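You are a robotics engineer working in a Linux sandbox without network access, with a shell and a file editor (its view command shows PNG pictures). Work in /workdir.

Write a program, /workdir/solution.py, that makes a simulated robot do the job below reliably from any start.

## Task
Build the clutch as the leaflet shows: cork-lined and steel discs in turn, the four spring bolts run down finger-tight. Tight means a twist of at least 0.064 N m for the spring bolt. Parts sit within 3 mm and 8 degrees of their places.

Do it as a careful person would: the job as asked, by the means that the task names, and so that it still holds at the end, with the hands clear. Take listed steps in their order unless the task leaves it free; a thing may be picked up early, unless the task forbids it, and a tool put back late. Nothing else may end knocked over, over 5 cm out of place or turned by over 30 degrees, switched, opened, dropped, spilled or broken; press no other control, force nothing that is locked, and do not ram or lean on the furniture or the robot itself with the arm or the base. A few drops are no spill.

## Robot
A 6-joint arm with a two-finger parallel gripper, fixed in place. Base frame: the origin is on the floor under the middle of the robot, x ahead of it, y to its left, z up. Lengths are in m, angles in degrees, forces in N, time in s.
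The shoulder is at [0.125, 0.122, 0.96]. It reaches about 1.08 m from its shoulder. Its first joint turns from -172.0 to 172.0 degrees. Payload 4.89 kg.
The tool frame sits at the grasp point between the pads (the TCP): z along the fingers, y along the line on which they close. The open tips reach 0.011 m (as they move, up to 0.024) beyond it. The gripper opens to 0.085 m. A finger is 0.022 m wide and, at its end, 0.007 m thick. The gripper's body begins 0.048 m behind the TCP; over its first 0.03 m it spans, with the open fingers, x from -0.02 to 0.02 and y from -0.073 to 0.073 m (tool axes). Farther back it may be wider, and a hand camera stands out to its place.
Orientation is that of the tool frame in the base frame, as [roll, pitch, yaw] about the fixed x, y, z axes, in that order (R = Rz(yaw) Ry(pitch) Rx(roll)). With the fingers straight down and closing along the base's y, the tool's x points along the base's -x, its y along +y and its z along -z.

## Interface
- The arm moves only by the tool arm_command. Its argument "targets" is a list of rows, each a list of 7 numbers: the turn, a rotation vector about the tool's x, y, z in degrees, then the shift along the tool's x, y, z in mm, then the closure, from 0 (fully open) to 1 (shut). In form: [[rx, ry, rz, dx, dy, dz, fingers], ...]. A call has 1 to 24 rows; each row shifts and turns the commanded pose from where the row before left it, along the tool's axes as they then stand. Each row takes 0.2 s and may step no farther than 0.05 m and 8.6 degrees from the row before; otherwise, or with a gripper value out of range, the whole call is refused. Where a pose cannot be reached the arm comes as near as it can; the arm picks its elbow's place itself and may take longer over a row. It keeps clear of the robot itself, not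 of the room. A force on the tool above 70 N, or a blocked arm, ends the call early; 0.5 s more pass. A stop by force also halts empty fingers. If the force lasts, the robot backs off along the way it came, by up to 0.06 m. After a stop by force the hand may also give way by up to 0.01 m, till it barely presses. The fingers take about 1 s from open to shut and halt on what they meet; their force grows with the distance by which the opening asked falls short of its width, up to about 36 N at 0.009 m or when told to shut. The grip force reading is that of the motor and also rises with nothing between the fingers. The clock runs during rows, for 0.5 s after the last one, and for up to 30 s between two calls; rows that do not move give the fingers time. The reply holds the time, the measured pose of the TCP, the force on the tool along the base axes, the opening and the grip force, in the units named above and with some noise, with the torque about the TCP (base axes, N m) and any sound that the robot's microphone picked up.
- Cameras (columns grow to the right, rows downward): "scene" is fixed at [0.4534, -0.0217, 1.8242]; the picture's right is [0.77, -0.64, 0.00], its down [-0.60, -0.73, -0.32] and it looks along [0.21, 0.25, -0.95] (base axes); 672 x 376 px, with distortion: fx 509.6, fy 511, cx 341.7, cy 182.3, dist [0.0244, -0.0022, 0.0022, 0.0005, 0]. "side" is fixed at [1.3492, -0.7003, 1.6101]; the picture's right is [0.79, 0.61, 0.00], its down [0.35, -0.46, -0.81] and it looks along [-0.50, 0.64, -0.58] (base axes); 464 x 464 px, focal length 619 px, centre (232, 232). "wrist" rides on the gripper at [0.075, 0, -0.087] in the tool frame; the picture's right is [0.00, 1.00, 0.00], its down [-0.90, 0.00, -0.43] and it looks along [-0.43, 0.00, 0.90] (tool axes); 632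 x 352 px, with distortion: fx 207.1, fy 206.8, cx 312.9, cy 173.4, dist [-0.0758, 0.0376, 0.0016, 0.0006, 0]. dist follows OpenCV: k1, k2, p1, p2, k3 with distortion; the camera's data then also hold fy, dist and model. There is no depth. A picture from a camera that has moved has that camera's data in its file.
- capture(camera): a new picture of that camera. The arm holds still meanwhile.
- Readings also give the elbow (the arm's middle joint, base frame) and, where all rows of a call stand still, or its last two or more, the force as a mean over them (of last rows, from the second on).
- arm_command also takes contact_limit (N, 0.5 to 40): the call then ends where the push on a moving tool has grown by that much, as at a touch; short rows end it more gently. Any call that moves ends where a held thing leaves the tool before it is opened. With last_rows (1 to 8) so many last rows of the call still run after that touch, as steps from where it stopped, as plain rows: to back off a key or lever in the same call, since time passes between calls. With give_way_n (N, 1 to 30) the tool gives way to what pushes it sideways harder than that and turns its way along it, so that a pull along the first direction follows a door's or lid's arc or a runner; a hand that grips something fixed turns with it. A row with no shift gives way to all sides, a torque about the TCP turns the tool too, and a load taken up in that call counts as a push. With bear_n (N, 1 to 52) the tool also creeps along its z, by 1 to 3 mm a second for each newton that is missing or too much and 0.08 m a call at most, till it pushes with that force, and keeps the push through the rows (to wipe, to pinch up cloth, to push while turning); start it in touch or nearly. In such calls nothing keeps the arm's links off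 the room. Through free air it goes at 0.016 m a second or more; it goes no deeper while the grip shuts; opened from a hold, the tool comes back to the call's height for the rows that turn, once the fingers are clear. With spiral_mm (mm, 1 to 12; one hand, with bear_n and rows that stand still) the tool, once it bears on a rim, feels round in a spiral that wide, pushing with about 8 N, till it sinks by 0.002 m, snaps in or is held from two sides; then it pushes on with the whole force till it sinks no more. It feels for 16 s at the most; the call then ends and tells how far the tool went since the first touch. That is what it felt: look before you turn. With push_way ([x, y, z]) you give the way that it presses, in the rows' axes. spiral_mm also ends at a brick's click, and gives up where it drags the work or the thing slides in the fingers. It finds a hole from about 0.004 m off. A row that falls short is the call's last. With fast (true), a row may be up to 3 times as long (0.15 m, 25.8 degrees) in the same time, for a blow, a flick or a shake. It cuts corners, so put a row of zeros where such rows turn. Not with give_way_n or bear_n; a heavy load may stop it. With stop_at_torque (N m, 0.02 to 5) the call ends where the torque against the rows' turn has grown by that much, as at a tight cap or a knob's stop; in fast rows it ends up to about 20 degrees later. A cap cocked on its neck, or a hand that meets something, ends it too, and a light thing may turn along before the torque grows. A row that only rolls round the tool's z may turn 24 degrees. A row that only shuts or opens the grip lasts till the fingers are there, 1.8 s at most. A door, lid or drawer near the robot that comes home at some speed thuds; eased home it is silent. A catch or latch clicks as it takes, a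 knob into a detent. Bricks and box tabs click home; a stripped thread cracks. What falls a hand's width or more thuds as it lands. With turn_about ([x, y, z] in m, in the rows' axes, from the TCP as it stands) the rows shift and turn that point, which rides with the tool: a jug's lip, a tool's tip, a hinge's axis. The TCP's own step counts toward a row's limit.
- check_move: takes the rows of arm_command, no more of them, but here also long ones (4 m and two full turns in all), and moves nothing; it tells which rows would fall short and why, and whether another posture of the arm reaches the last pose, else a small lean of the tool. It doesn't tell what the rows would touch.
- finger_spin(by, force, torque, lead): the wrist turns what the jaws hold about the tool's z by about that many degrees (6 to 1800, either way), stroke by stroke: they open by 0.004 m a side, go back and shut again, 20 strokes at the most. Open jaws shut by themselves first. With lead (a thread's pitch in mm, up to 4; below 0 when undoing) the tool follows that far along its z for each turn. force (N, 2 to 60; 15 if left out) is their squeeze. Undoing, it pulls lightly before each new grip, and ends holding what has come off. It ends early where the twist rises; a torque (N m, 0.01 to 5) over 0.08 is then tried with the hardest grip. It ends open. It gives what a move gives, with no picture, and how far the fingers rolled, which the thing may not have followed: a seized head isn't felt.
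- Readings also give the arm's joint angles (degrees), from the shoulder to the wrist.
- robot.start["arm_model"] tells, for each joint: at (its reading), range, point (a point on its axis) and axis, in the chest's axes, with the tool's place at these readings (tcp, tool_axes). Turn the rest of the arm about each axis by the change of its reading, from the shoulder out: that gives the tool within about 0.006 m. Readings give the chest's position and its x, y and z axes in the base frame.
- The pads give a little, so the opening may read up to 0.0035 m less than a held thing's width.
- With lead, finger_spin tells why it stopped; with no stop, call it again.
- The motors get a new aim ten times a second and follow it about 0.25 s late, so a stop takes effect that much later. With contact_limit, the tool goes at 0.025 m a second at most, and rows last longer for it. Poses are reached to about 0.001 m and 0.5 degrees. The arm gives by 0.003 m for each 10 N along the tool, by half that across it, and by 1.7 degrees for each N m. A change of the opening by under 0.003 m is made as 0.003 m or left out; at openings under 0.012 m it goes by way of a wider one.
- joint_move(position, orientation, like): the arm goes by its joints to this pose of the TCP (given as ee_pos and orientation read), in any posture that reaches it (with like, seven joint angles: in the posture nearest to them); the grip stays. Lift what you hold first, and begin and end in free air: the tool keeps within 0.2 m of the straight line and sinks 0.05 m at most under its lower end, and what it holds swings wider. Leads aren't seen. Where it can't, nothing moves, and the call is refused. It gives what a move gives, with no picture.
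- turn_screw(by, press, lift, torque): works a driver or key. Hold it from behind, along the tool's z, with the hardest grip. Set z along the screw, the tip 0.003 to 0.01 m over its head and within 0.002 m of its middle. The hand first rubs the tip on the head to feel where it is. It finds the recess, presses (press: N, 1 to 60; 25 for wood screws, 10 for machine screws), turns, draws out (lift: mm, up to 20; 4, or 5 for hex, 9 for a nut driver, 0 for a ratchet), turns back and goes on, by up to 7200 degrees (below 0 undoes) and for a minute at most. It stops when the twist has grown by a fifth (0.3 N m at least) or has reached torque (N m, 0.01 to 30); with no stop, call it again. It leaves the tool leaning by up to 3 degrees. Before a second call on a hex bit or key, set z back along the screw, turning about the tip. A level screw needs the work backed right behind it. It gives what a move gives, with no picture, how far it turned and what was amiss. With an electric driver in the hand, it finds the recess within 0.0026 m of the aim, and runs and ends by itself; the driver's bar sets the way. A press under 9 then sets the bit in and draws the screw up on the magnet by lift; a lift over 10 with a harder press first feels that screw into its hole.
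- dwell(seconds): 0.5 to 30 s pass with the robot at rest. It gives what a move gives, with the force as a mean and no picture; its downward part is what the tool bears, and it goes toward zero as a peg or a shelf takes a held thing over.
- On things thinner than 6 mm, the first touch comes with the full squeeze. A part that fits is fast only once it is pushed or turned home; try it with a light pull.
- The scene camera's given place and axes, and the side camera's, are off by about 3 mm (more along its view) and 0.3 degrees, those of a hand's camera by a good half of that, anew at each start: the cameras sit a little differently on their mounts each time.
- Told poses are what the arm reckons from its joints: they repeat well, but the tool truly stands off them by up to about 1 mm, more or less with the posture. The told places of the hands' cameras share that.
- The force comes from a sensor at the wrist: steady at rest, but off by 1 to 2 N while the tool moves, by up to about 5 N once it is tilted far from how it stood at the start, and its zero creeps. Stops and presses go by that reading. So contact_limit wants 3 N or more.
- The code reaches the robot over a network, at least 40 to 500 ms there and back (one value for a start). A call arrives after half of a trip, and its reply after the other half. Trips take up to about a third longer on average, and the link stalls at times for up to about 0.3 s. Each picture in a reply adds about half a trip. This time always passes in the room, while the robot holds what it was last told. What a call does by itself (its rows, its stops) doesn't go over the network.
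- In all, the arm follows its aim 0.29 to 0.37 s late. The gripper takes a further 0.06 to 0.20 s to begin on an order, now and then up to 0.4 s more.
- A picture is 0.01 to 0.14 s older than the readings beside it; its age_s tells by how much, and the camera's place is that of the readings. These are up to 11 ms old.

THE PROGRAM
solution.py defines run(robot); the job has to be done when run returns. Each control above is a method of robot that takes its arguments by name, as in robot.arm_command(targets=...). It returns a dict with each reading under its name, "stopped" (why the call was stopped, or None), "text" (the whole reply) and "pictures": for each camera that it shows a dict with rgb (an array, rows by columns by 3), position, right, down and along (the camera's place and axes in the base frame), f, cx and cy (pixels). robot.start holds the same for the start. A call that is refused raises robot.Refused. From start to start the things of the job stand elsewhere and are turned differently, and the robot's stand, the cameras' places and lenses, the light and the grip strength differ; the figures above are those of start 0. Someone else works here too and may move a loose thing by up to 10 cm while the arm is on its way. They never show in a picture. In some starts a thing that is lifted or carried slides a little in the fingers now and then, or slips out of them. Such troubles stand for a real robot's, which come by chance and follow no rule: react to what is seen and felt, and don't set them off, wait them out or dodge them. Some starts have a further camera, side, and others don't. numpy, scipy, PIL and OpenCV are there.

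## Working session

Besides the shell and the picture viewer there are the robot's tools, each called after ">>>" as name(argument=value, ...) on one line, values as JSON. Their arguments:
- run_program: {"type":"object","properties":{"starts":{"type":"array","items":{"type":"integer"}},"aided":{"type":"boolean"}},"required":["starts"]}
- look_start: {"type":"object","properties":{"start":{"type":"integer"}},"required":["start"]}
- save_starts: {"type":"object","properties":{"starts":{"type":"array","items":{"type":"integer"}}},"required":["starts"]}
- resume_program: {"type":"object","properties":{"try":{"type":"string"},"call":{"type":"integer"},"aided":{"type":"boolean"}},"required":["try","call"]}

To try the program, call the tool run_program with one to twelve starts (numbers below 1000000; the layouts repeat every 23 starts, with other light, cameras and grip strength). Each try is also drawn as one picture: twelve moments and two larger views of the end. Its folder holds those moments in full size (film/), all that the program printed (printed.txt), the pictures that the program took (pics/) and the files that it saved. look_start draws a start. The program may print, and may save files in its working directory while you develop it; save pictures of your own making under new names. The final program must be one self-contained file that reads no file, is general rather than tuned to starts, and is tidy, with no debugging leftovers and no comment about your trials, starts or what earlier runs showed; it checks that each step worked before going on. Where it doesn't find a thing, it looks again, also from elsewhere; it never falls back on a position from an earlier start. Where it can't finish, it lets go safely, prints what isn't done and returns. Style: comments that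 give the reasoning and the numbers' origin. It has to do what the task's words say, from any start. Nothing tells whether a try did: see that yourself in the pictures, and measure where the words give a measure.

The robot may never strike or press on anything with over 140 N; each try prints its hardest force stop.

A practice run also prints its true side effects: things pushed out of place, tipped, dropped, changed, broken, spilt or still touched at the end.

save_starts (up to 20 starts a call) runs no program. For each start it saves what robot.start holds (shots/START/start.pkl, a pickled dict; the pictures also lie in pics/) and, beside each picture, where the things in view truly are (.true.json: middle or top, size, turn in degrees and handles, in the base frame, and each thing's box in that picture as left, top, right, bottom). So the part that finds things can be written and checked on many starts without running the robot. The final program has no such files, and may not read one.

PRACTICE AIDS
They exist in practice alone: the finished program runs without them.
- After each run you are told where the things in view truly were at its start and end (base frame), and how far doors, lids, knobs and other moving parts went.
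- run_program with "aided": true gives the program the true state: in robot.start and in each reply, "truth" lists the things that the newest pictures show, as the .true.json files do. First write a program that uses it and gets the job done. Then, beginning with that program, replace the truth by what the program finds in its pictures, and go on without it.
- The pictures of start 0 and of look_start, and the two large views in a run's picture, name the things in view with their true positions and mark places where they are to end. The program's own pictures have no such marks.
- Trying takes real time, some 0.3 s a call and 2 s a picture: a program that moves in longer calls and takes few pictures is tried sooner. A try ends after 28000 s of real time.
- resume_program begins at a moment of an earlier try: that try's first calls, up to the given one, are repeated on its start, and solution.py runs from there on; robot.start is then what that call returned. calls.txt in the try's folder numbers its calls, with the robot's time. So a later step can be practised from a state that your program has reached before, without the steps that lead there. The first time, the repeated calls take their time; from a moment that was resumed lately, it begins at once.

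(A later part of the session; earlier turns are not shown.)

```bash
cd /workdir/dev; cat s2_kit.py s3_fixtures.py s4_discs.py
```

```text
# ---------------------------------------------------------------- the kit's fixed parts
# Sizes were triangulated from close pictures. Heights count from the bench top; the kit's frame stands on the
# bench under the basket's middle, x along the base's long side.

BENCH_GUESS = 0.75  # only a seed for the first look; the calibration measures the height
BASE_HALF, BASE_TOP = (90 * MM, 80 * MM), 8 * MM
BASE_SCREWS = [(x * 78 * MM, y * 68 * MM, 0) for x in (-1, 1) for y in (-1, 1)]
GEAR_RADIUS, GEAR_TOP = 75 * MM, 26 * MM
BASKET_RADIUS, BASKET_FLOOR, BASKET_TOP = 65 * MM, 34.5 * MM, 61.5 * MM
HUB_TOP, SHAFT_TOP, POST_TOP = 58.5 * MM, 54.5 * MM, 82.5 * MM
POSTS = circle(28 * MM, 4, POST_TOP, 45)
BORES = np.vstack([POSTS, (0, 0, SHAFT_TOP)])


def brightness(rgb):
    return np.log(rgb.mean(axis=-1) + 12)


def blueness(rgb):
    return np.log((rgb[..., 2] + 12) / (rgb[..., 0] + 12))


def yellowness(rgb):
    """High for green and gold, low for red; wood and grey metal lie alike in between."""
    return np.log((rgb[..., 1] + 12) ** 2 / (rgb[..., 0] + 12) / (rgb[..., 2] + 12))


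def redness(rgb):
    return np.log((rgb[..., 0] + 12) / (rgb[..., 1] + 12))


def wood_relative(view, kit):
    """Yellowness, blueness and brightness less those of the bench's wood, which takes out the camera's colour cast."""
    image = np.dstack([feature(view.rgb) for feature in (yellowness, blueness, brightness)])
    bench = view.sample(Patch(kit, 0.45, 0.19, 10 * MM).points, image).reshape(-1, 3)
    return image - np.nanmedian(bench, axis=0)


def ramp(values, low, high):
    return np.clip((values - low) / (high - low), 0, 1)


def green(yellow, blue, light):
    return ramp(yellow, 0.25, 0.8)


def gold(yellow, blue, light):
    return ramp(yellow, 0.05, 0.3) * ramp(blue, 0.3, 0.1) * ramp(yellow, 1.0, 0.7)


def red(yellow, blue, light):
    return ramp(yellow, -0.08, -0.3)


def grey(yellow, blue, light):
    return ramp(blue, 0.06, 0.25) * ramp(blue, 0.9, 0.6) * ramp(np.abs(yellow + 0.04), 0.2, 0.1)


def tan(yellow, blue, light):
    return ramp(blue, -0.1, -0.3) * ramp(yellow, 0.06, -0.02)


def wooden(yellow, blue, light):
    return ramp(np.abs(blue), 0.25, 0.1) * ramp(np.abs(yellow), 0.25, 0.1)


def known_mean(layers, damping=0.5):
    """The mean of the layers' known values, drawn toward zero where few are known."""
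    return np.nansum(layers, axis=0) / (np.isfinite(layers).sum(axis=0) + damping)


def soft_disc(x, y, radius, blur):
    return np.clip((radius - np.hypot(x, y)) / blur + 0.5, 0, 1)


def base_candidates(view, bench):
    """Likely frames of the kit in a distant picture: an oblong bluer than both its surround and its middle."""
    patch = Patch(frame((0, 0, bench + BASE_TOP)), 1.2, 1.2, 5 * MM)
    blue = view.sample(patch.points, blueness(view.rgb))
    blue = np.where(np.isnan(blue), np.nanmedian(blue), blue).astype(np.float32)
    grid = Patch(frame(), 0.15, 0.15, 5 * MM)
    radius, yaws, scores = np.hypot(grid.x, grid.y), np.arange(0, 180, 5), []

    def mean_over(zone):
        return cv2.filter2D(blue, -1, (zone / zone.sum()).astype(np.float32))

    middle = mean_over(radius < 50 * MM)
    for yaw in yaws:
        out = np.max(np.abs(apply(turn(UP, -yaw), grid.points)[..., :2]) - BASE_HALF, axis=-1)
        corners = mean_over((out < 0) & (radius > GEAR_RADIUS + 5 * MM))
        scores.append(np.minimum(corners - mean_over((out > 5 * MM) & (out < 30 * MM)), 4 * (corners - middle)))
    best, found = np.max(scores, axis=0), []
    while best.max() > 0.4 and len(found) < 3:
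        row, column, score = peak(best)
        yaw = yaws[np.argmax([image[round(row), round(column)] for image in scores])]
        found.append((score, level(patch.point(row, column) - BASE_TOP * UP, yaw)))
        best[np.linalg.norm(patch.points - patch.point(row, column), axis=-1) < 0.1] = 0
    return found


def bore_response(view, patch, radius=3 * MM, rim=5 * MM):
    """How much each cell of the patch looks like a dark bore in a light rim."""
    grid = Patch(frame(), rim, rim, patch.cell)
    template = -soft_disc(grid.x, grid.y, radius, 1 * MM)
    return correlate(view.sample(patch.points, brightness(view.rgb)), template, np.hypot(grid.x, grid.y) < rim - 0.3 * MM)


def find_bore(view, guess, reach, **sizes):
    """The middle of the bore near `guess`, at the height of the guess, and how well it matches."""
    patch = Patch(frame(guess), reach + 7 * MM, reach + 7 * MM, 0.2 * MM)
    row, column, score = peak(np.where(np.hypot(patch.x, patch.y) < reach, bore_response(view, patch, **sizes), -1))
    return patch.point(row, column), score


def match_posts(view, kit):
    """The kit's frame shifted and turned to where this close picture shows the four posts, and the match."""
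    patch = Patch(kit @ shift(z=POST_TOP), 70 * MM, 70 * MM, 0.5 * MM)
    response, best = bore_response(view, patch), (-1, kit)
    for yaw in range(-15, 16):
        cells = np.round(apply(turn(UP, yaw), POSTS)[:, :2] / patch.cell).astype(int)
        each = np.array([np.roll(response, (-y, -x), axis=(0, 1)) for x, y in cells])
        score = (each.mean(axis=0) + each.min(axis=0)) / 2
        row, column, value = peak(np.where(np.hypot(patch.x, patch.y) < 35 * MM, score, -1))
        if value > best[0]:
            best = value, level(patch.point(row, column) - POST_TOP * UP, azimuth(kit[:3, 0]) + yaw)
    return best


def calibrate(views, kit):
    """Fits the hand camera's mount and the kit's frame together to the five bores as seen from all sides.

    Returns both and the remaining error in pixels. The mount is told to within about 2 mm and 0.2 degrees.
    """
    mount = np.eye(4)

    def model(unknown):
        return nudge(unknown[:6]), kit @ nudge(np.r_[unknown[6:9], 0, 0, unknown[9]])

    def errors(unknown):
        trial_mount, trial_kit = model(unknown)
        for view in views:
            view.remount(trial_mount)
        misses = [(view.project(apply(trial_kit, bore)) - pixel) / 0.2 for view, bore, pixel in sightings]
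        return np.r_[np.ravel(misses), unknown[:3] / (2 * MM), unknown[3:6] / np.radians(0.25)]

    for reach in (6 * MM, 2 * MM):
        sightings = []
        for view in views:
            guess = match_posts(view, kit)[1] if reach > 3 * MM else kit
            for bore in BORES:
                point, score = find_bore(view, apply(guess, bore), reach)
                if score > 0.7:
                    sightings.append((view, bore, view.project(point)))
        if len(sightings) < 3 * len(views):
            return mount, kit, np.inf
        fit = optimize.least_squares(errors, np.r_[as_six(mount), np.zeros(4)], x_scale=1e-3, loss="soft_l1")
        error = 0.2 * np.median(np.abs(errors(fit.x)[:-6]))
        mount, kit = model(fit.x)
    return mount, kit, error


# ---------------------------------------------------------------- the leaflet, the rack and the block

LEAFLET_HALF, LEAFLET_LENGTH, LEAFLET_FOOT, LEAFLET_LEAN = 211 * MM, 300 * MM, 10 * MM, 30.0


def leaflet_sheet(foot):
    """The sheet's frame, z up along it and y into its stand, from a level frame under its lower edge."""
    return foot @ shift(z=LEAFLET_FOOT) @ turn(EX, -LEAFLET_LEAN)


def find_leaflet(views, kit):
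    """The level frame under the leaflet's lower edge: along its outline, paper lies inside and wood outside."""
    def outline(inset):
        bottom = [(x, 0, inset) for x in np.linspace(-0.19, 0.19, 14)]
        sides = [(side * (LEAFLET_HALF - inset), 0, z) for side in (-1, 1) for z in np.linspace(0.02, 0.2, 7)]
        return apply(leaflet_sheet(frame()), bottom + sides)

    def score(places, yaw, gap):
        total = 0
        for view, paper in zip(views, papers):
            inside, outside = (view.sample(apply(kit, places[:, None] + apply(turn(UP, yaw), outline(inset))), paper)
                               for inset in (gap, -gap))
            total = total + np.clip(np.nan_to_num(inside - outside), -0.6, 0.6).mean(axis=1)
        return total / len(views)

    papers = [cv2.GaussianBlur(brightness(view.rgb) + blueness(view.rgb), (0, 0), 1) for view in views]
    places = Patch(shift(y=0.1), 0.45, 0.35, 10 * MM).points.reshape(-1, 3)
    yaws = np.arange(-45, 46, 3)
    scores = np.array([score(places, yaw, 7 * MM) for yaw in yaws])
    best = np.unravel_index(np.argmax(scores), scores.shape)
    places, yaws = Patch(frame(places[best[1]]), 0.012, 0.012, 1.5 * MM).points.reshape(-1, 3), yaws[best[0]] + np.arange(-3, 3.1, 0.5)
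    scores = np.array([score(places, yaw, 3 * MM) for yaw in yaws])
    best = np.unravel_index(np.argmax(scores), scores.shape)
    return kit @ level(places[best[1]], yaws[best[0]]), scores[best]


RACK_HALF, RACK_TOP, RACK_PITCH, RACK_CENTRE = (140 * MM, 50 * MM), 38 * MM, 30 * MM, 68.5 * MM
BLOCK_HALF, BLOCK_TOP = (113 * MM, 17 * MM), 22 * MM
BLOCK_HOLES = np.array([(45 * MM * k, 0, BLOCK_TOP) for k in range(-2, 3)])


def find_rack(views, kit):
    """The level frame under the middle one of the nine standing discs, x from the five cork ones to the steel ones.

    A ring is redder (cork) or bluer (steel) than what shows half a pitch before and behind it. The fixtures
    stand square to each other, which leaves four ways to try.
    """
    angles, best = np.radians(np.arange(-75, 76, 25)), (-1, None)
    arc = np.column_stack([0 * angles, 52 * MM * np.sin(angles), RACK_CENTRE + 52 * MM * np.cos(angles)])
    for yaw in (0, 90):
        patch, combs = Patch(kit @ turn(UP, yaw), 0.6, 0.6, RACK_PITCH / 10), []
        for feature in (redness, blueness):
            total = 0
            for view in views:
                image = feature(view.rgb)
                rings = np.array([view.sample(patch.points + patch.pose[:3, :3] @ point, image) for point in arc])
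                rise = rings - np.maximum(np.roll(rings, 5, axis=2), np.roll(rings, -5, axis=2))
                total = total + np.clip(np.nan_to_num(rise) + 0.02, -0.1, 0.2).mean(axis=0)
            combs.append(total / len(views))
        for way in (1, -1):
            score = sum(np.roll(combs[slot > 0], -10 * way * slot, axis=1) for slot in range(-4, 5)) / 9
            row, column, value = peak(score)
            if value > best[0]:
                best = value, level(patch.point(row, column), azimuth(way * patch.pose[:3, 0]))
    return best[1], best[0]


def find_block(views, kit):
    """The level frame under the wooden block, x along its row of five holes, and how well they match."""
    patch = Patch(kit @ shift(z=BLOCK_TOP), 0.55, 0.3, 1 * MM)
    seen = [np.isfinite(view.sample(patch.points)[..., 0]) for view in views]
    response = known_mean(np.where(seen, [bore_response(view, patch, 3.5 * MM, 9 * MM) for view in views], np.nan))
    response, best = cv2.GaussianBlur(response, (0, 0), 1), (-1, kit)
    for yaw in np.r_[-4:5, 86:95]:
        cells = np.round(apply(turn(UP, yaw), BLOCK_HOLES)[:, :2] / patch.cell).astype(int)
        each = np.array([np.roll(response, (-y, -x), axis=(0, 1)) for x, y in cells])
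        row, column, value = peak((each.mean(axis=0) + each.min(axis=0)) / 2)
        if value > best[0]:
            best = value, level(patch.point(row, column) - BLOCK_TOP * UP, azimuth(kit[:3, 0]) + yaw)
    return best[1], best[0]


# ---------------------------------------------------------------- seeing discs
# A disc's frame has z along its axis and x through a tab (cork) or a tooth (steel): it fits the basket when it
# lies parallel to the kit's frame, or turned from it by whole periods.

DISC_RADIUS, WALL_RADIUS, SPLINE_RADIUS = 58.3 * MM, 60 * MM, 44 * MM


def arcs(radius, middles, half_angle, count, outward=1):
    """Rows of x, y and the outward normal's x, y along arcs of a circle."""
    angles = np.radians(np.add.outer(middles, np.linspace(-half_angle, half_angle, count))).ravel()
    directions = np.column_stack([np.cos(angles), np.sin(angles)])
    return np.hstack([radius * directions, outward * directions])


def flanks(radius, middles, half_width, outward=1):
    """The same on both sides of tabs or notches."""
    return np.array([[*(radius * heading(a) + side * half_width * heading(a + 90))[:2], *outward * side * heading(a + 90)[:2]]
                     for a in middles for side in (-1, 1)])


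class DiscKind:
    def __init__(self, name, thickness, inner, reach, colour, period, plain, outline, weights):
        self.colour, self.weights = colour, np.float32(weights)
        self.name, self.thickness, self.inner, self.reach, self.period = name, thickness, inner, reach, period
        self.plain = np.arange(plain, 360, period)  # directions in which the rim suits the fingers
        self.outline = np.vstack(outline)

    def features(self, view):
        """Cork stands out by its colour, steel mostly by its brightness."""
        return np.dstack([feature(view.rgb) for feature in (yellowness, blueness, brightness)]) * self.weights

    def middle(self, pose):
        return pose[:3, 3]

    def solids(self, pose):
        return [Solid(pose @ shift(z=-self.thickness / 2), self.reach, self.reach, self.thickness, self.reach, self.inner)]

    def spheres(self):
        middle, half = (self.reach + self.inner) / 2, (self.reach - self.inner) / 2
        return np.vstack([np.column_stack([circle(middle + side * (half - 3 * MM), 48), np.full(48, 3 * MM)]) for side in (-1, 1)])

    def evidence(self, poses, views, images, floor=0.0):
        """For each pose, how much of the outline is marked by an edge: 0 by chance, 0.15 to 0.4 on a disc.

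        In an image with one channel, only edges count on whose inner side the values are higher. What lies under
        the height `floor` is taken to be hidden.
        """
        across, axis = poses[:, :3, :2].transpose(0, 2, 1), poses[:, None, :3, 2]
        points, normals = poses[:, None, :3, 3] + self.outline[:, :2] @ across, self.outline[:, 2:] @ across
        tangents, total = np.cross(axis, normals) * MM, 0
        for view, image in zip(views, images):
            sight = points - view.position
            face = -np.sign((sight * axis).sum(-1))  # the lining shows on the near face
            if self is STEEL:  # bare steel shows best where it stands against what is behind it
                face = face * np.sign((sight * normals).sum(-1))
            edge = points + axis * face[..., None] * self.thickness / 2
            pixels = view.project(edge)
            along = view.project(edge + tangents) - pixels
            step = along[..., ::-1] * (1, -1) / (np.linalg.norm(along, axis=-1, keepdims=True) + 1e-9)
            step *= np.sign(((view.project(edge + normals * MM) - pixels) * step).sum(-1, keepdims=True))
            rise = read_pixels(image, pixels - step) - read_pixels(image, pixels + step)
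            contrast = np.linalg.norm(rise, axis=-1) if image.ndim == 3 else np.maximum(rise, 0)
            total = total + np.nan_to_num(contrast / (contrast + 0.12) - (0.3 if image.ndim == 3 else 0.15))
        shown = points[..., 2] > floor
        return (total * shown).sum(axis=1) / np.maximum(shown.sum(axis=1), 1) / len(views)

    def fit(self, views, guess, spread, images=None, penalty=None, floor=0.0, **effort):
        """The best pose near the guess, `spread` being the doubt in m and degrees along the guess's own axes."""
        images = images or [self.features(view) for view in views]

        def score(rows):
            poses = guess @ nudges(rows)
            return self.evidence(poses, views, images, floor) - (0 if penalty is None else penalty(poses))

        row, value = search(score, np.zeros(6), np.r_[spread[:3], np.radians(spread[3:])], **effort)
        return guess @ nudge(row), value

    def candidates(self, views, earlier, kit, count=6):
        """Rough poses, anywhere and at any slant, of a ring of this colour that the earlier pictures do not show."""
        def colour_in_space(views):
            colours = [self.colour(*np.moveaxis(wood_relative(view, kit), -1, 0)) for view in views]
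            return known_mean([view.sample(points, colour) for view, colour in zip(views, colours)], 1.0)

        def score(poses):
            ring, inside, outside = (poses[:, None, :3, 3] + circle(radius, 24) @ poses[:, :3, :3].transpose(0, 2, 1)
                                     for radius in (51 * MM, 33 * MM, 70 * MM))
            on, within, without = (ndimage.map_coordinates(volume, np.moveaxis(np.abs(places - low), -1, 0) / cell, order=1)
                                   for places in (ring, inside, outside))
            return (on - (within + without) / 2).mean(axis=1) + 20 * np.minimum(ring[..., 2].min(axis=1), 0)

        cell, low = 4 * MM, np.array([-0.55, -0.26, 0.0])
        cells = low + cell * np.moveaxis(np.indices((260, 130, 34)), 0, -1)
        points = apply(kit, cells).astype(np.float32)
        volume = np.maximum(colour_in_space(views) - colour_in_space(earlier), 0)
        random, weight = np.random.default_rng(0), (volume.ravel().astype(float) + 1e-6) ** 4
        on_ring = cells.reshape(-1, 3)[random.choice(weight.size, 80000, p=weight / weight.sum())]
        poses = nudges(np.hstack([on_ring, Rotation.from_quat(random.normal(size=(len(on_ring), 4))).as_rotvec()]))
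        poses[::4] = nudges(np.hstack([on_ring[::4], np.outer(random.uniform(0, 2 * np.pi, len(on_ring[::4])), UP)]))  # lying flat
        poses = poses @ shift(x=-51 * MM)
        scores, found = score(poses), []
        for _ in range(count):
            guess = poses[np.argmax(scores)]
            spread = np.array([4 * MM, 4 * MM, 4 * MM, 0.1, 0.1, 0])
            row, value = search(lambda rows: score(guess @ nudges(rows)), np.zeros(6), spread, count=120, rounds=8)
            found.append((kit @ guess @ nudge(row), value))
            alike = np.abs(poses[:, :3, 2] @ guess[:3, 2]) > 0.95
            scores[alike & (np.linalg.norm((poses - guess)[:, :3, 3], axis=1) < 25 * MM)] = -1
        return found


TABS, TEETH = np.arange(0, 360, 45), np.arange(0, 360, 30)
CORK = DiscKind("cork-lined disc", 3 * MM, 45 * MM, 64 * MM, tan, 45, 22.5, weights=(1, 1, 0.35), outline=[
    arcs(57.4 * MM, TABS + 22.5, 16.9, 4), arcs(47 * MM, TABS + 22.5, 16.9, 4, -1),  # the lining's own edges
    arcs(64 * MM, TABS, 0, 1), flanks(61.5 * MM, TABS, 7 * MM)])
STEEL = DiscKind("steel disc", 2 * MM, 41 * MM, DISC_RADIUS, grey, 30, 0, weights=(0, 1, 1), outline=[
    arcs(DISC_RADIUS, TEETH, 12, 5), arcs(41 * MM, TEETH, 0, 1, -1), arcs(45 * MM, TEETH + 15, 0, 1, -1),
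    flanks(43 * MM, TEETH + 15, 5 * MM, -1)])
PACK = [CORK, STEEL] * 4 + [CORK]  # from the floor up, as the leaflet shows


def seat_height(index):
    return BASKET_FLOOR + sum(kind.thickness for kind in PACK[:index]) + PACK[index].thickness / 2


def tilt_of(pose):
    return np.degrees(np.arccos(min(abs(pose[2, 2]), 1)))


def disc_in_basket(views, kit, index):
    """The pose of this disc of the pack in the kit's frame, None if it is not there, and whether that is its seat.

    A disc that is not on its seat is wedged aslant on the hub, which takes about 10 degrees, or lies on top.
    """
    kind, seat, images = PACK[index], seat_height(index), []
    for view in views:
        # Steel is lighter than the wall's shaded face; the wall's own rim has its light side outward.
        image = kind.features(view) if kind is CORK else brightness(view.rgb)
        if kind is STEEL:
            image[view.cover([apply(kit, np.vstack([circle(SPLINE_RADIUS + MM, 24, z) for z in (HUB_TOP, seat)]))])] = np.nan
        images.append(image)

    def unlikely(poses):
        """By how much the disc would cut into the discs below or into the wall, or hang in the air."""
        rim = inverse(kit) @ poses @ np.column_stack([circle(DISC_RADIUS, 24), np.ones(24)]).T
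        into_wall = np.minimum(np.hypot(rim[:, 0], rim[:, 1]) - WALL_RADIUS - 0.5 * MM, BASKET_TOP - rim[:, 2])
        cutting = np.maximum(seat - 0.5 * MM - rim[:, 2], into_wall).max(axis=1)
        lowest, highest = rim[:, 2].min(axis=1), rim[:, 2].max(axis=1)
        hanging = np.maximum(HUB_TOP - 1 * MM - highest, np.minimum(lowest - seat - 3 * MM, HUB_TOP - 1 * MM - (lowest + highest) / 2) / 3)
        return 0.04 * np.maximum(np.maximum(cutting, hanging), 0) / MM

    home = kind.fit(views, kit @ shift(z=seat), (0.7 * MM, 0.7 * MM, 0, 0, 0, 1), images, count=60, rounds=6)
    guesses = [((seat + HUB_TOP) / 2 + 3 * MM, (MM, MM, 6 * MM, 9, 9, 2)), (BASKET_TOP + 2 * MM, (5 * MM, 5 * MM, 3 * MM, 4, 4, 12))]
    fits = [kind.fit(views, kit @ shift(z=height), spread, images, unlikely, count=300) for height, spread in guesses]
    pose, value = max(fits, key=lambda fit: fit[1])
    lining = np.mean([np.nanmean(view.sample(apply(kit, circle(53.5 * MM, 72, seat + MM)), tan(*np.moveaxis(wood_relative(view, kit), -1, 0))))
                      for view in views[:1]])  # about 0.6 with a cork-lined disc uppermost, 0 with a steel one
    if DEBUG: DEBUG('  ring', np.round([home[1], *[f[1] for f in fits], lining], 2))
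    covers = lining > 0.3 if kind is CORK else lining < 0.12
    if covers and home[1] > max(0.85 * value, 0.05) and np.linalg.norm((inverse(kit) @ home[0])[:2, 3]) < 2.5 * MM:
        return inverse(kit) @ home[0], True
    return (inverse(kit) @ pose if value > (0.2 if kind is CORK else 0.1) else None), False
```

```bash
cd /workdir/dev; cat s5_parts.py s6_move.py s7_survey.py
```

```text
# ---------------------------------------------------------------- seeing the small parts

def edge_strength(view, image, points, tangents):
    """How clearly the image changes across the curves through these points: about 0 by chance, 0.7 at most."""
    pixels = view.project(points)
    along = view.project(points + tangents * MM) - pixels
    step = along[..., ::-1] * (1, -1) / (np.linalg.norm(along, axis=-1, keepdims=True) + 1e-9)
    contrast = np.linalg.norm(read_pixels(image, pixels - step) - read_pixels(image, pixels + step), axis=-1)
    return np.nan_to_num(contrast / (contrast + 0.2) - 0.3)


class Part:
    """A turned part. `steps` are (from, to, radius) along its z, which points up once it is fitted; `marks` are
    further circles (x, y, z, radius) that show on it; the pads hold its last step down to z = `grip`. All in mm."""

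    def __init__(self, name, colour, steps, grip, marks=(), coloured=None, period=None):
        self.name, self.colour, self.grip, self.period = name, colour, grip * MM, period
        self.steps = np.array(steps) * MM
        self.radius, self.length, self.width = self.steps[:, 2].max(), self.steps[-1, 1], 2 * self.steps[-1, 2]
        self.reversible = len(steps) == 1
        rims = [(0, 0, z, r) for low, high, r in steps for z in (low, high)
                if not any(a <= z <= b and wider > r for a, b, wider in steps)]
        rings = [(np.array([x, y, z]) * MM, r * MM, circle(1, int(6 + 1.2 * min(r, 25)))) for x, y, z, r in [*rims, *marks]]
        self.rims = np.vstack([middle + r * around for middle, r, around in rings])
        self.rim_tangents = np.cross(UP, np.vstack([around for _, _, around in rings]))
        self.stations = np.array([(z, r) for low, high, r in self.steps for z in np.arange(low + 1.5 * MM, high, 2 * MM)])
        self.surface = np.vstack([circle(r, 24, z) for low, high, r in self.steps for z in np.linspace(low, high, 4)])
        self.inside = np.vstack([circle(r * MM, 8, z * MM) for z, r in coloured] if coloured else
                                [circle(0.7 * r, 6, z, 7e3 * z) for z, r in self.stations])

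    def rests(self):
        """Its frames on a level support: standing, then lying on each side of its convex outline, then upside down."""
        outline = np.array([(z, r) for low, high, r in self.steps for z in (low, high)])
        tilts = np.radians(np.arange(0, 180.1, 0.1))
        touching = np.argmin(np.outer(np.cos(tilts), outline[:, 0]) - np.outer(np.sin(tilts), outline[:, 1]), axis=1)
        sides = [k for k in np.flatnonzero(np.diff(touching)) if 10 < k < 1790
                 and np.linalg.norm(outline[touching[k]] - outline[touching[k + 1]]) > 5 * MM]
        poses = [turn(EY, tilt) @ shift(z=-self.length / 2) for tilt in (0, *np.degrees(tilts[sides]), 180)]
        return [self.resting(pose) for pose in (poses[:2] if self.reversible else poses)]

    def resting(self, pose, height=0.0):
        return moved(pose, (height - apply(pose, self.surface)[:, 2].min()) * UP)

    def middle(self, pose):
        return apply(pose, (0, 0, self.length / 2))

    def solids(self, pose):
        return [Solid(pose @ shift(z=low), r, r, high - low, r) for low, high, r in self.steps]

    def hidden(self, points, eye):
        """Which points the part itself hides from the eye; both are given in the part's frame."""
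        ray, hidden = eye - points, False
        nearest = -(points[..., :2] * ray[..., :2]).sum(-1) / ((ray[..., :2] ** 2).sum(-1) + 1e-12)
        for low, high, radius in self.steps + np.array([0.2, -0.2, -0.3]) * MM:
            ends = np.array([(z - points[..., 2]) / (ray[..., 2] + 1e-12) for z in (low, high)])
            at = np.clip(nearest, np.maximum(ends.min(axis=0), 0), ends.max(axis=0))
            hidden |= (ends.max(axis=0) > 0) & (np.linalg.norm((points + at[..., None] * ray)[..., :2], axis=-1) < radius)
        return hidden

    def images(self, view, kit):
        relative = wood_relative(view, kit)
        return relative * np.float32([0.7, 0.7, 1]), self.colour(*np.moveaxis(relative, -1, 0))

    def evidence(self, poses, views, images):
        """For each pose, the edges found along its visible outlines, and its colour found inside them."""
        axes, origins, total = poses[:, :3, :3].transpose(0, 2, 1), poses[:, None, :3, 3], 0
        for view, (edges, colour) in zip(views, images):
            eye = (view.position - origins) @ poses[:, :3, :3]
            side = np.cross(UP, eye) / np.linalg.norm(np.cross(UP, eye), axis=-1, keepdims=True)
            flanks = [self.stations[:, :1] * UP + way * self.stations[:, 1:] * side for way in (-1, 1)]
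            points = np.concatenate([np.broadcast_to(self.rims, (len(poses), *self.rims.shape)), *flanks], axis=1)
            tangents = np.vstack([self.rim_tangents, np.tile(UP, (2 * len(self.stations), 1))])
            shown = ~self.hidden(points, eye)
            strength = edge_strength(view, edges, origins + points @ axes, tangents @ axes)
            total = total + (strength * shown).sum(axis=1) / shown.sum(axis=1)
            total = total + 0.3 * np.nan_to_num(view.sample(origins + self.inside @ axes, colour)).mean(axis=1)
        return total / len(views)

    def fit(self, views, images, stand, rest, reach, yaw_spread=120.0, **effort):
        """The best pose of the part resting that way within about `reach` of the level frame `stand`."""
        def poses(rows):
            return stand @ nudges(np.column_stack([rows[:, :2], np.zeros((len(rows), 3)), rows[:, 2]])) @ rest

        if self.period is None and abs(rest[2, 2]) > 0.99:
            yaw_spread = 0
        spread = np.array([reach / 2, reach / 2, np.radians(yaw_spread)])
        row, value = search(lambda rows: self.evidence(poses(rows), views, images), np.zeros(3), spread, **effort)
        return poses(row[None])[0], value


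PUSH_PIECE = Part("push piece", grey, [(0, 15.5, 3.4), (15.5, 19.5, 11), (19.5, 30.5, 6)], grip=21)
BEARING = Part("release bearing", red, [(0, 9, 12)], grip=2.5, coloured=[(9, 9), (0, 9)],
               marks=[(0, 0, z, r) for z in (0, 9) for r in (6, 7.6, 10.4)])
PLATE = Part("pressure plate", grey, [(0, 5, 57.7), (5, 20, 15.5)], grip=10, coloured=[(5, 20), (5, 40), (5, 52)],
             marks=[(x, y, 5, 5.4) for x, y, _ in POSTS / MM], period=90)
SPRING = Part("spring", green, [(0, 26, 8.3)], grip=14, marks=[(0, 0, z, 5.8) for z in (0, 26)])
BOLT = Part("spring bolt", gold, [(0, 16, 2.4), (16, 18, 9), (18, 27, 6)], grip=19.2)


def spots(views, images, patch, radius, count, allowed):
    """The `count` best allowed places of the patch at which the images show a spot of about that radius."""
    layers, ring = [], np.round(circle((radius + 10 * MM) / patch.cell, 16)[:, :2]).astype(int)
    for view, image in zip(views, images):
        flat = view.sample(patch.points, image)
        known, total = (cv2.GaussianBlur(layer, (0, 0), 0.45 * radius / patch.cell)
                        for layer in (np.isfinite(flat).astype(np.float32), np.nan_to_num(flat)))
        near = cv2.GaussianBlur(np.nan_to_num(flat), (0, 0), 1.5)
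        around = np.sort([np.roll(near, step, axis=(0, 1)) for step in ring], axis=0)[-5]
        layers.append(np.where(known > 0.6, total / (known + 1e-6) - around, np.nan))
    score, found = np.where(allowed, known_mean(layers, 1.0), -1), []
    for _ in range(count):
        row, column, value = peak(score)
        found.append((value, patch.point(row, column)))
        score[np.linalg.norm(patch.points - found[-1][1], axis=-1) < radius + 8 * MM] = -1
    return found


def bench_top(views, kit):
    """The stretch of wood round the kit, as a flat solid."""
    patch = Patch(kit, 0.7, 0.5, 4 * MM)
    wood = known_mean([view.sample(patch.points, wooden(*np.moveaxis(wood_relative(view, kit), -1, 0))) for view in views])
    ends = []
    for along, share in ((patch.x[0], wood[np.abs(patch.y[:, 0]) < 0.17].mean(axis=0)),
                         (patch.y[:, 0], wood[:, np.abs(patch.x[0]) < 0.45].mean(axis=1))):
        runs = ndimage.label(share > 0.2)[0]
        ends.append(along[runs == runs[len(runs) // 2]][[0, -1]])
    return Solid(kit @ shift(*np.mean(ends, axis=1), -1), *np.diff(ends)[:, 0] / 2, 2)


# ---------------------------------------------------------------- moving among the things

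NO_LOAD = np.zeros((0, 4))


class Mover:
    """Plans the arm's ways round what is known to stand on the bench."""

    def __init__(self, robot):
        self.robot, self.arm = robot, Arm(robot)
        self.kinematics = self.arm.kinematics
        self.bench, self.mount = BENCH_GUESS, np.eye(4)
        self.load = NO_LOAD

    def solids(self):
        return []

    def room(self, poses, opening, solids, load=NO_LOAD):
        """The least distance of hand, load and arm from the solids and the bench; small spheres may go 6 mm lower."""
        spheres = []
        hand = np.vstack([hand_spheres(opening), load])
        for pose in poses:
            joints = self.kinematics.solve(pose, margin=2.0)
            if joints is None:
                return -1.0
            spheres += [place_spheres(pose, hand), self.kinematics.link_spheres(joints)]
        spheres = np.vstack(spheres)
        heights = spheres[:, 2] - spheres[:, 3] + 6 * MM * (spheres[:, 3] < 5 * MM) - self.bench
        return min(clearance(spheres, solids), heights.min())

    def swing(self, start, end):
        """Poses along the way on which all joints turn evenly, which keeps them inside their ranges."""
        first, last = (self.kinematics.solve(pose, margin=0.0) for pose in (start, end))
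        if first is None or last is None:
            return None
        fine = [self.kinematics.pose(joints) for joints in np.linspace(first, last, 121)[1:-1]] + [end]
        steps = np.array([as_six(inverse(a) @ b) for a, b in zip([start] + fine, fine)])
        effort = np.cumsum(np.maximum(np.linalg.norm(steps[:, :3], axis=1) / 0.04,
                                      np.degrees(np.linalg.norm(steps[:, 3:], axis=1)) / 7.0))
        marks = np.searchsorted(effort, np.linspace(0, effort[-1], int(np.ceil(effort[-1])) + 1)[1:-1])
        return [fine[mark] for mark in marks] + [end]

    def raised(self, pose, height):
        """The pose lifted to that height, and drawn toward the robot where it is out of reach otherwise."""
        inward = -unit((pose[:3, 3] - self.kinematics.shoulder) * (1, 1, 0))
        for pull in (0, 0.02, 0.05, 0.1) if height > pose[2, 3] else ():
            lifted = moved(pose, (height - pose[2, 3]) * UP + pull * inward)
            if self.kinematics.solve(lifted) is not None:
                return lifted
        return pose

    def plan(self, start, goal, margin):
        """The lowest way that leaves the margin, or as much as its two ends do; None if every way collides."""
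        def way_at(*heights):
            first, last = (self.raised(pose, height) for pose, height in zip((start, goal), heights))
            middle = self.swing(first, last)
            if middle is None:
                return -1.0, heights, None
            way = (straight(start, first, 0.03) if first is not start else []) + middle
            way += straight(last, goal, 0.03) if last is not goal else []
            finely = [pose for a, b in zip([start] + way, way) for pose in straight(a, b, 0.012, 6.0)]
            return self.room(finely, opening, solids, self.load), heights, way

        solids, opening = self.solids(), self.arm.width
        ends = min(self.room([pose], opening, solids, self.load) for pose in (start, goal))
        enough, ways, lowest = min(margin, ends - 1 * MM), [], min(start[2, 3], goal[2, 3])
        for height in np.arange(lowest, max(lowest + 0.1, self.bench + 0.6), 0.03):
            ways.append(way_at(height, height))
            if ways[-1][0] > enough:
                break
        room, heights, way = max(ways, key=lambda entry: entry[0])
        if room < min(2 * MM, max(ends, -5 * MM) - 1 * MM):
            return None
        for end, pose in ((1, goal), (0, start)) if len(self.load) else ():  # what slips should not fall far
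            while heights[end] > pose[2, 3] and (lower := way_at(*(heights - 0.02 * np.eye(2)[end])))[0] > enough:
                room, heights, way = lower
        return [pose for a, b in zip([start] + way, way) for pose in straight(a, b, 0.049, 8.5)]

    def travel(self, goal, margin=25 * MM):
        for _ in range(3):
            way = self.plan(self.arm.aim, goal, margin)
            if way is None:
                raise GiveUp("the arm finds no free way to a pose that it needs")
            stopped = self.arm.glide(way + [goal])
            self.check_grip()
            if not stopped:
                return
        raise GiveUp(f"the arm is stopped again and again: {stopped}")

    def check_grip(self):
        if self.arm.holding and self.arm.width < 1 * MM:
            raise Lost

    def easiest(self, poses, opening, margin=10 * MM, solids=None, load=NO_LOAD):
        """Of the poses that leave the margin, the one that the joints reach with least turning; None if none does."""
        solids = self.solids() if solids is None else solids
        reachable = [(pose, joints) for pose in poses if (joints := self.kinematics.solve(pose)) is not None]
        reachable.sort(key=lambda entry: np.linalg.norm((entry[1] - self.arm.joints) * (1, 1, 1, 1, 1, 0.5)))
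        return next((pose for pose, _ in reachable if self.room([pose], opening, solids, load) > margin), None)

    def capture(self, camera="wrist", with_hand=False):
        picture = self.robot.capture(camera=camera)["pictures"][camera]
        if camera != "wrist":
            return View(picture)
        view = View(picture, self.mount)
        if not with_hand:
            view.blank_hand(self.arm.width)
        return view

    def look(self, target, distance, yaw, slant=15.0, leeway=30.0):
        """A picture of the target from about that side, or None where the hand has no room for it."""
        for farther, aside in itertools.product((0, 0.04, 0.08), np.linspace(0, leeway, 4)):
            poses = [camera_pose(target, distance + farther, yaw + side, slant) for side in (-aside, aside)]
            pose = self.easiest(poses, self.arm.width, 20 * MM, load=self.load)
            if pose is not None and self.plan(self.arm.aim, pose, 25 * MM) is not None:
                self.travel(pose)
                return self.capture()
        return None


def camera_pose(target, distance, yaw, slant):
    """The tool pose at which the camera sees the target from the side `yaw`, `slant` degrees off the plumb line.

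    The fingers fill the picture's lower half, so the target is put 12 degrees above its middle.
    """
    back = np.cos(np.radians(slant)) * UP + np.sin(np.radians(slant)) * heading(yaw)
    return frame_zx(target + distance * back, -back, heading(yaw - 90)) @ turn(EX, -12) @ inverse(CAMERA_IN_TOOL)


# ---------------------------------------------------------------- finding out where everything stands

class Thing:
    """A loose part, where it was last seen."""

    def __init__(self, part, pose, match=1.0):
        self.part, self.pose, self.match = part, pose, match

    @property
    def middle(self):
        return self.part.middle(self.pose)

    @property
    def upright(self):
        return self.pose[2, 2] > np.cos(np.radians(12))


class Surveyor(Mover):
    """Finds the kit, what stands round it and the loose parts, and calibrates the hand's camera."""

    def __init__(self, robot):
        super().__init__(robot)
        self.kit = self.leaflet = self.rack = self.block = self.top = None
        self.racked = set(range(-4, 5))
        self.wanted = {PLATE: 1, BEARING: 1, SPRING: 4, BOLT: 4, PUSH_PIECE: 1}  # the plainest to see come first
        self.loose, self.fitted, self.first_views = [], [], []

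    def basket(self):
        foot = self.kit[:3, 3]
        return [Solid.cylinder(foot, GEAR_RADIUS, GEAR_TOP), Solid.cylinder(foot, BASKET_RADIUS, SHAFT_TOP),
                Solid.cylinder(foot, BASKET_RADIUS, BASKET_TOP, 36.5 * MM), *self.posts()]

    def posts(self):
        return [Solid.cylinder(apply(self.kit, post * (1, 1, 0)), 5 * MM, POST_TOP) for post in POSTS]

    def surroundings(self):
        """What stands up from the bench and the base, but for the basket."""
        solids = [Solid(leaflet_sheet(self.leaflet) @ shift(y=0.1, z=-0.015), LEAFLET_HALF, 0.1, LEAFLET_LENGTH + 0.015),
                  Solid(self.rack, *RACK_HALF, RACK_TOP)]
        solids += [Solid.cylinder(apply(self.kit, corner), 7.5 * MM, BASE_TOP + 5 * MM) for corner in BASE_SCREWS]
        solids += [Solid(self.rack @ shift(slot * RACK_PITCH - 4 * MM, 0, RACK_CENTRE) @ turn(EY, 90), *[64 * MM] * 2, 8 * MM, 64 * MM)
                   for slot in self.racked]
        return solids + ([] if self.block is None else [Solid(self.block, *BLOCK_HALF, BLOCK_TOP)])

    def solids(self, but=None):
        if self.rack is None:  # nothing is known yet but that the leaflet is the tallest thing on the bench
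            return [Solid(frame((0, 0, self.bench)), 2, 2, 0.265)]
        parts = [solid for thing in self.loose + self.fitted if thing is not but for solid in thing.part.solids(thing.pose)]
        return [Solid(self.kit, *BASE_HALF, BASE_TOP), *([] if but == self.basket else self.basket()), *self.surroundings(), *parts]

    def toward_robot(self, point):
        return azimuth(self.kinematics.shoulder - point)

    def find_kit(self):
        """Looks for the blue base from afar, with the arm swung aside where it hides it, and confirms it from above."""
        self.arm.open_to(FULL_OPENING)
        self.arm.line(self.raised(self.arm.aim, self.bench + 0.36))
        home = self.arm.joints
        for aside in (0, 40, -40, 80, -80):
            if aside:
                self.travel(self.kinematics.pose(home + (aside, 0, 0, 0, 0, 0)))
            views = [self.capture(camera) for camera in self.robot.start["pictures"]]
            guesses = sorted((found for view in views for found in base_candidates(view, self.bench)), key=lambda f: -f[0])
            for _, guess in guesses[:3]:
                above = self.look(guess[:3, 3], 0.45, self.toward_robot(guess[:3, 3]), leeway=90)
                for _, kit in base_candidates(above, self.bench) if above else []:
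                    if np.linalg.norm(kit[:3, 3] - guess[:3, 3]) < 0.06:
                        faces_robot = (kit[:3, 3] - self.kinematics.shoulder) @ kit[:3, 1] > 0
                        self.kit = kit if faces_robot else kit @ turn(UP, 180)
                        return above
        raise GiveUp("the clutch basket is nowhere to be seen")

    def survey(self):
        views, scene = [self.find_kit()], self.capture("scene")
        ahead = azimuth(self.kit[:3, 1])
        views += [view for side in (-90, 90) if (view := self.look(apply(self.kit, (0, 0.1, 0)), 0.45, ahead + side, leeway=60))]
        self.leaflet, match = find_leaflet(views + [scene], self.kit)
        if match < 0.15:
            raise GiveUp("the leaflet, which the arm has to keep clear of, is not to be made out")
        self.rack, match = find_rack(views, self.kit)
        if match < 0.03:
            raise GiveUp("the rack of discs is not to be made out")
        self.calibrate()
        views = self.first_views = self.overview()
        self.top = bench_top(views, self.kit)
        self.block, match = find_block(views, self.kit)
        if match < 0.35:
            raise GiveUp("the block with the holes is not to be made out")
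        self.take_stock(views)

    def calibrate(self):
        """Views from all round fix the camera's mount across the tool; near, far and slanting ones fix it along it."""
        views, front = [], azimuth(-self.kit[:3, 1])
        for distance, side, slant in [(0.17, 90, 12), (0.16, 135, 15), (0.17, 45, 40), (0.25, 0, 12), (0.16, 0, 0),
                                      (0.17, -45, 40), (0.17, -90, 12), (0.16, -135, 15)]:
            view = self.look(apply(self.kit, (0, 0, POST_TOP)), distance, front + side, slant)
            if view is not None:
                match, kit = match_posts(view, self.kit)
                if match > 0.6:
                    views.append(view)
                    self.kit = kit
        if len(views) < 4:
            raise GiveUp("the four posts of the hub are not to be made out")
        self.mount, self.kit, error = calibrate(views, self.kit)
        if error > 0.6:
            raise GiveUp("the pictures of the hub do not agree with each other")
        self.bench = self.kit[2, 3]
        for fixture in (self.leaflet, self.rack):
            fixture[2, 3] = self.bench

    def overview(self, aside=0.0):
        """Pictures of the whole bench from so near that a bolt is some 15 pixels across."""
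        front, along = azimuth(-self.kit[:3, 1]) + aside, np.arange(-0.36, 0.37, 0.18)
        places = [(u, -0.1, 12) for u in along] + [(u, 0.12, 20) for u in along[::-1]]
        views = [self.look(apply(self.kit, (u, v, 0)), 0.27, front, slant, leeway=120) for u, v, slant in places]
        return [view for view in views if view is not None]

    def supports(self, point):
        """The heights of what may carry a part near this point."""
        tops = [Solid(self.kit, *BASE_HALF, BASE_TOP), Solid(self.block, *BLOCK_HALF, BLOCK_TOP), Solid(self.rack, *RACK_HALF, RACK_TOP)]
        outside = [top.distance(np.array([*point[:2], self.bench + top.height])) for top in tops]
        return [self.bench] + [self.bench + top.height for top, out in zip(tops, outside) if out < 6 * MM]

    def recognise(self, part, views, point, reach, **effort):
        """The best fit of the part near the point, of all the ways in which it can rest there."""
        images = [part.images(view, self.kit) for view in views]
        fits = [part.fit(views, images, level((*point[:2], height)), rest, reach, **effort)
                for height in self.supports(point) for rest in part.rests()]
        return Thing(part, *max(fits, key=lambda fit: fit[1]))

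    @staticmethod
    def nearest_seeing(views, point, count):
        seeing = [view for view in views if np.isfinite(view.sample(point)).all()]
        return sorted(seeing, key=lambda view: np.linalg.norm(view.position - point))[:count]

    def take_stock(self, views):
        """Finds the parts that are still wanted: spots of their colour, confirmed by their outline."""
        views = [view.without(self.basket() + self.surroundings()) for view in views]
        self.loose = []
        for part, count in self.wanted.items():
            patch = Patch(self.kit @ shift(z=min(part.length / 2, 12 * MM)), 0.55, 0.28, 2 * MM)
            allowed, tried = self.top.distance(patch.points) < -5 * MM, []
            found = spots(views, [part.images(view, self.kit)[1] for view in views], patch, part.radius, count + 4, allowed)
            for strength, point in found if count else []:
                if strength > 0.1 and all(np.linalg.norm((point - thing.middle)[:2]) > 15 * MM for thing in self.loose + tried):
                    seeing = self.nearest_seeing(views, point, 3)
                    tried += [self.recognise(part, seeing, point, 12 * MM, count=72, rounds=8)] if seeing else []
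            tried.sort(key=lambda thing: -thing.match)
            for thing in tried:
                apart = all(np.linalg.norm(thing.middle - other.middle) > 12 * MM for other in self.loose)
                if thing.match > 0.2 and apart and sum(other.part is part for other in self.loose) < count:
                    self.loose.append(thing)
            if DEBUG: DEBUG(part.name, [(round(float(t.match), 2), *(apply(inverse(self.kit), t.middle) * 1000).round().astype(int).tolist(), round(np.degrees(np.arccos(np.clip(t.pose[2, 2], -1, 1))))) for t in tried])
            views = [view.without([solid for thing in self.loose if thing.part is part for solid in part.solids(thing.pose)])
                     for view in views]
```

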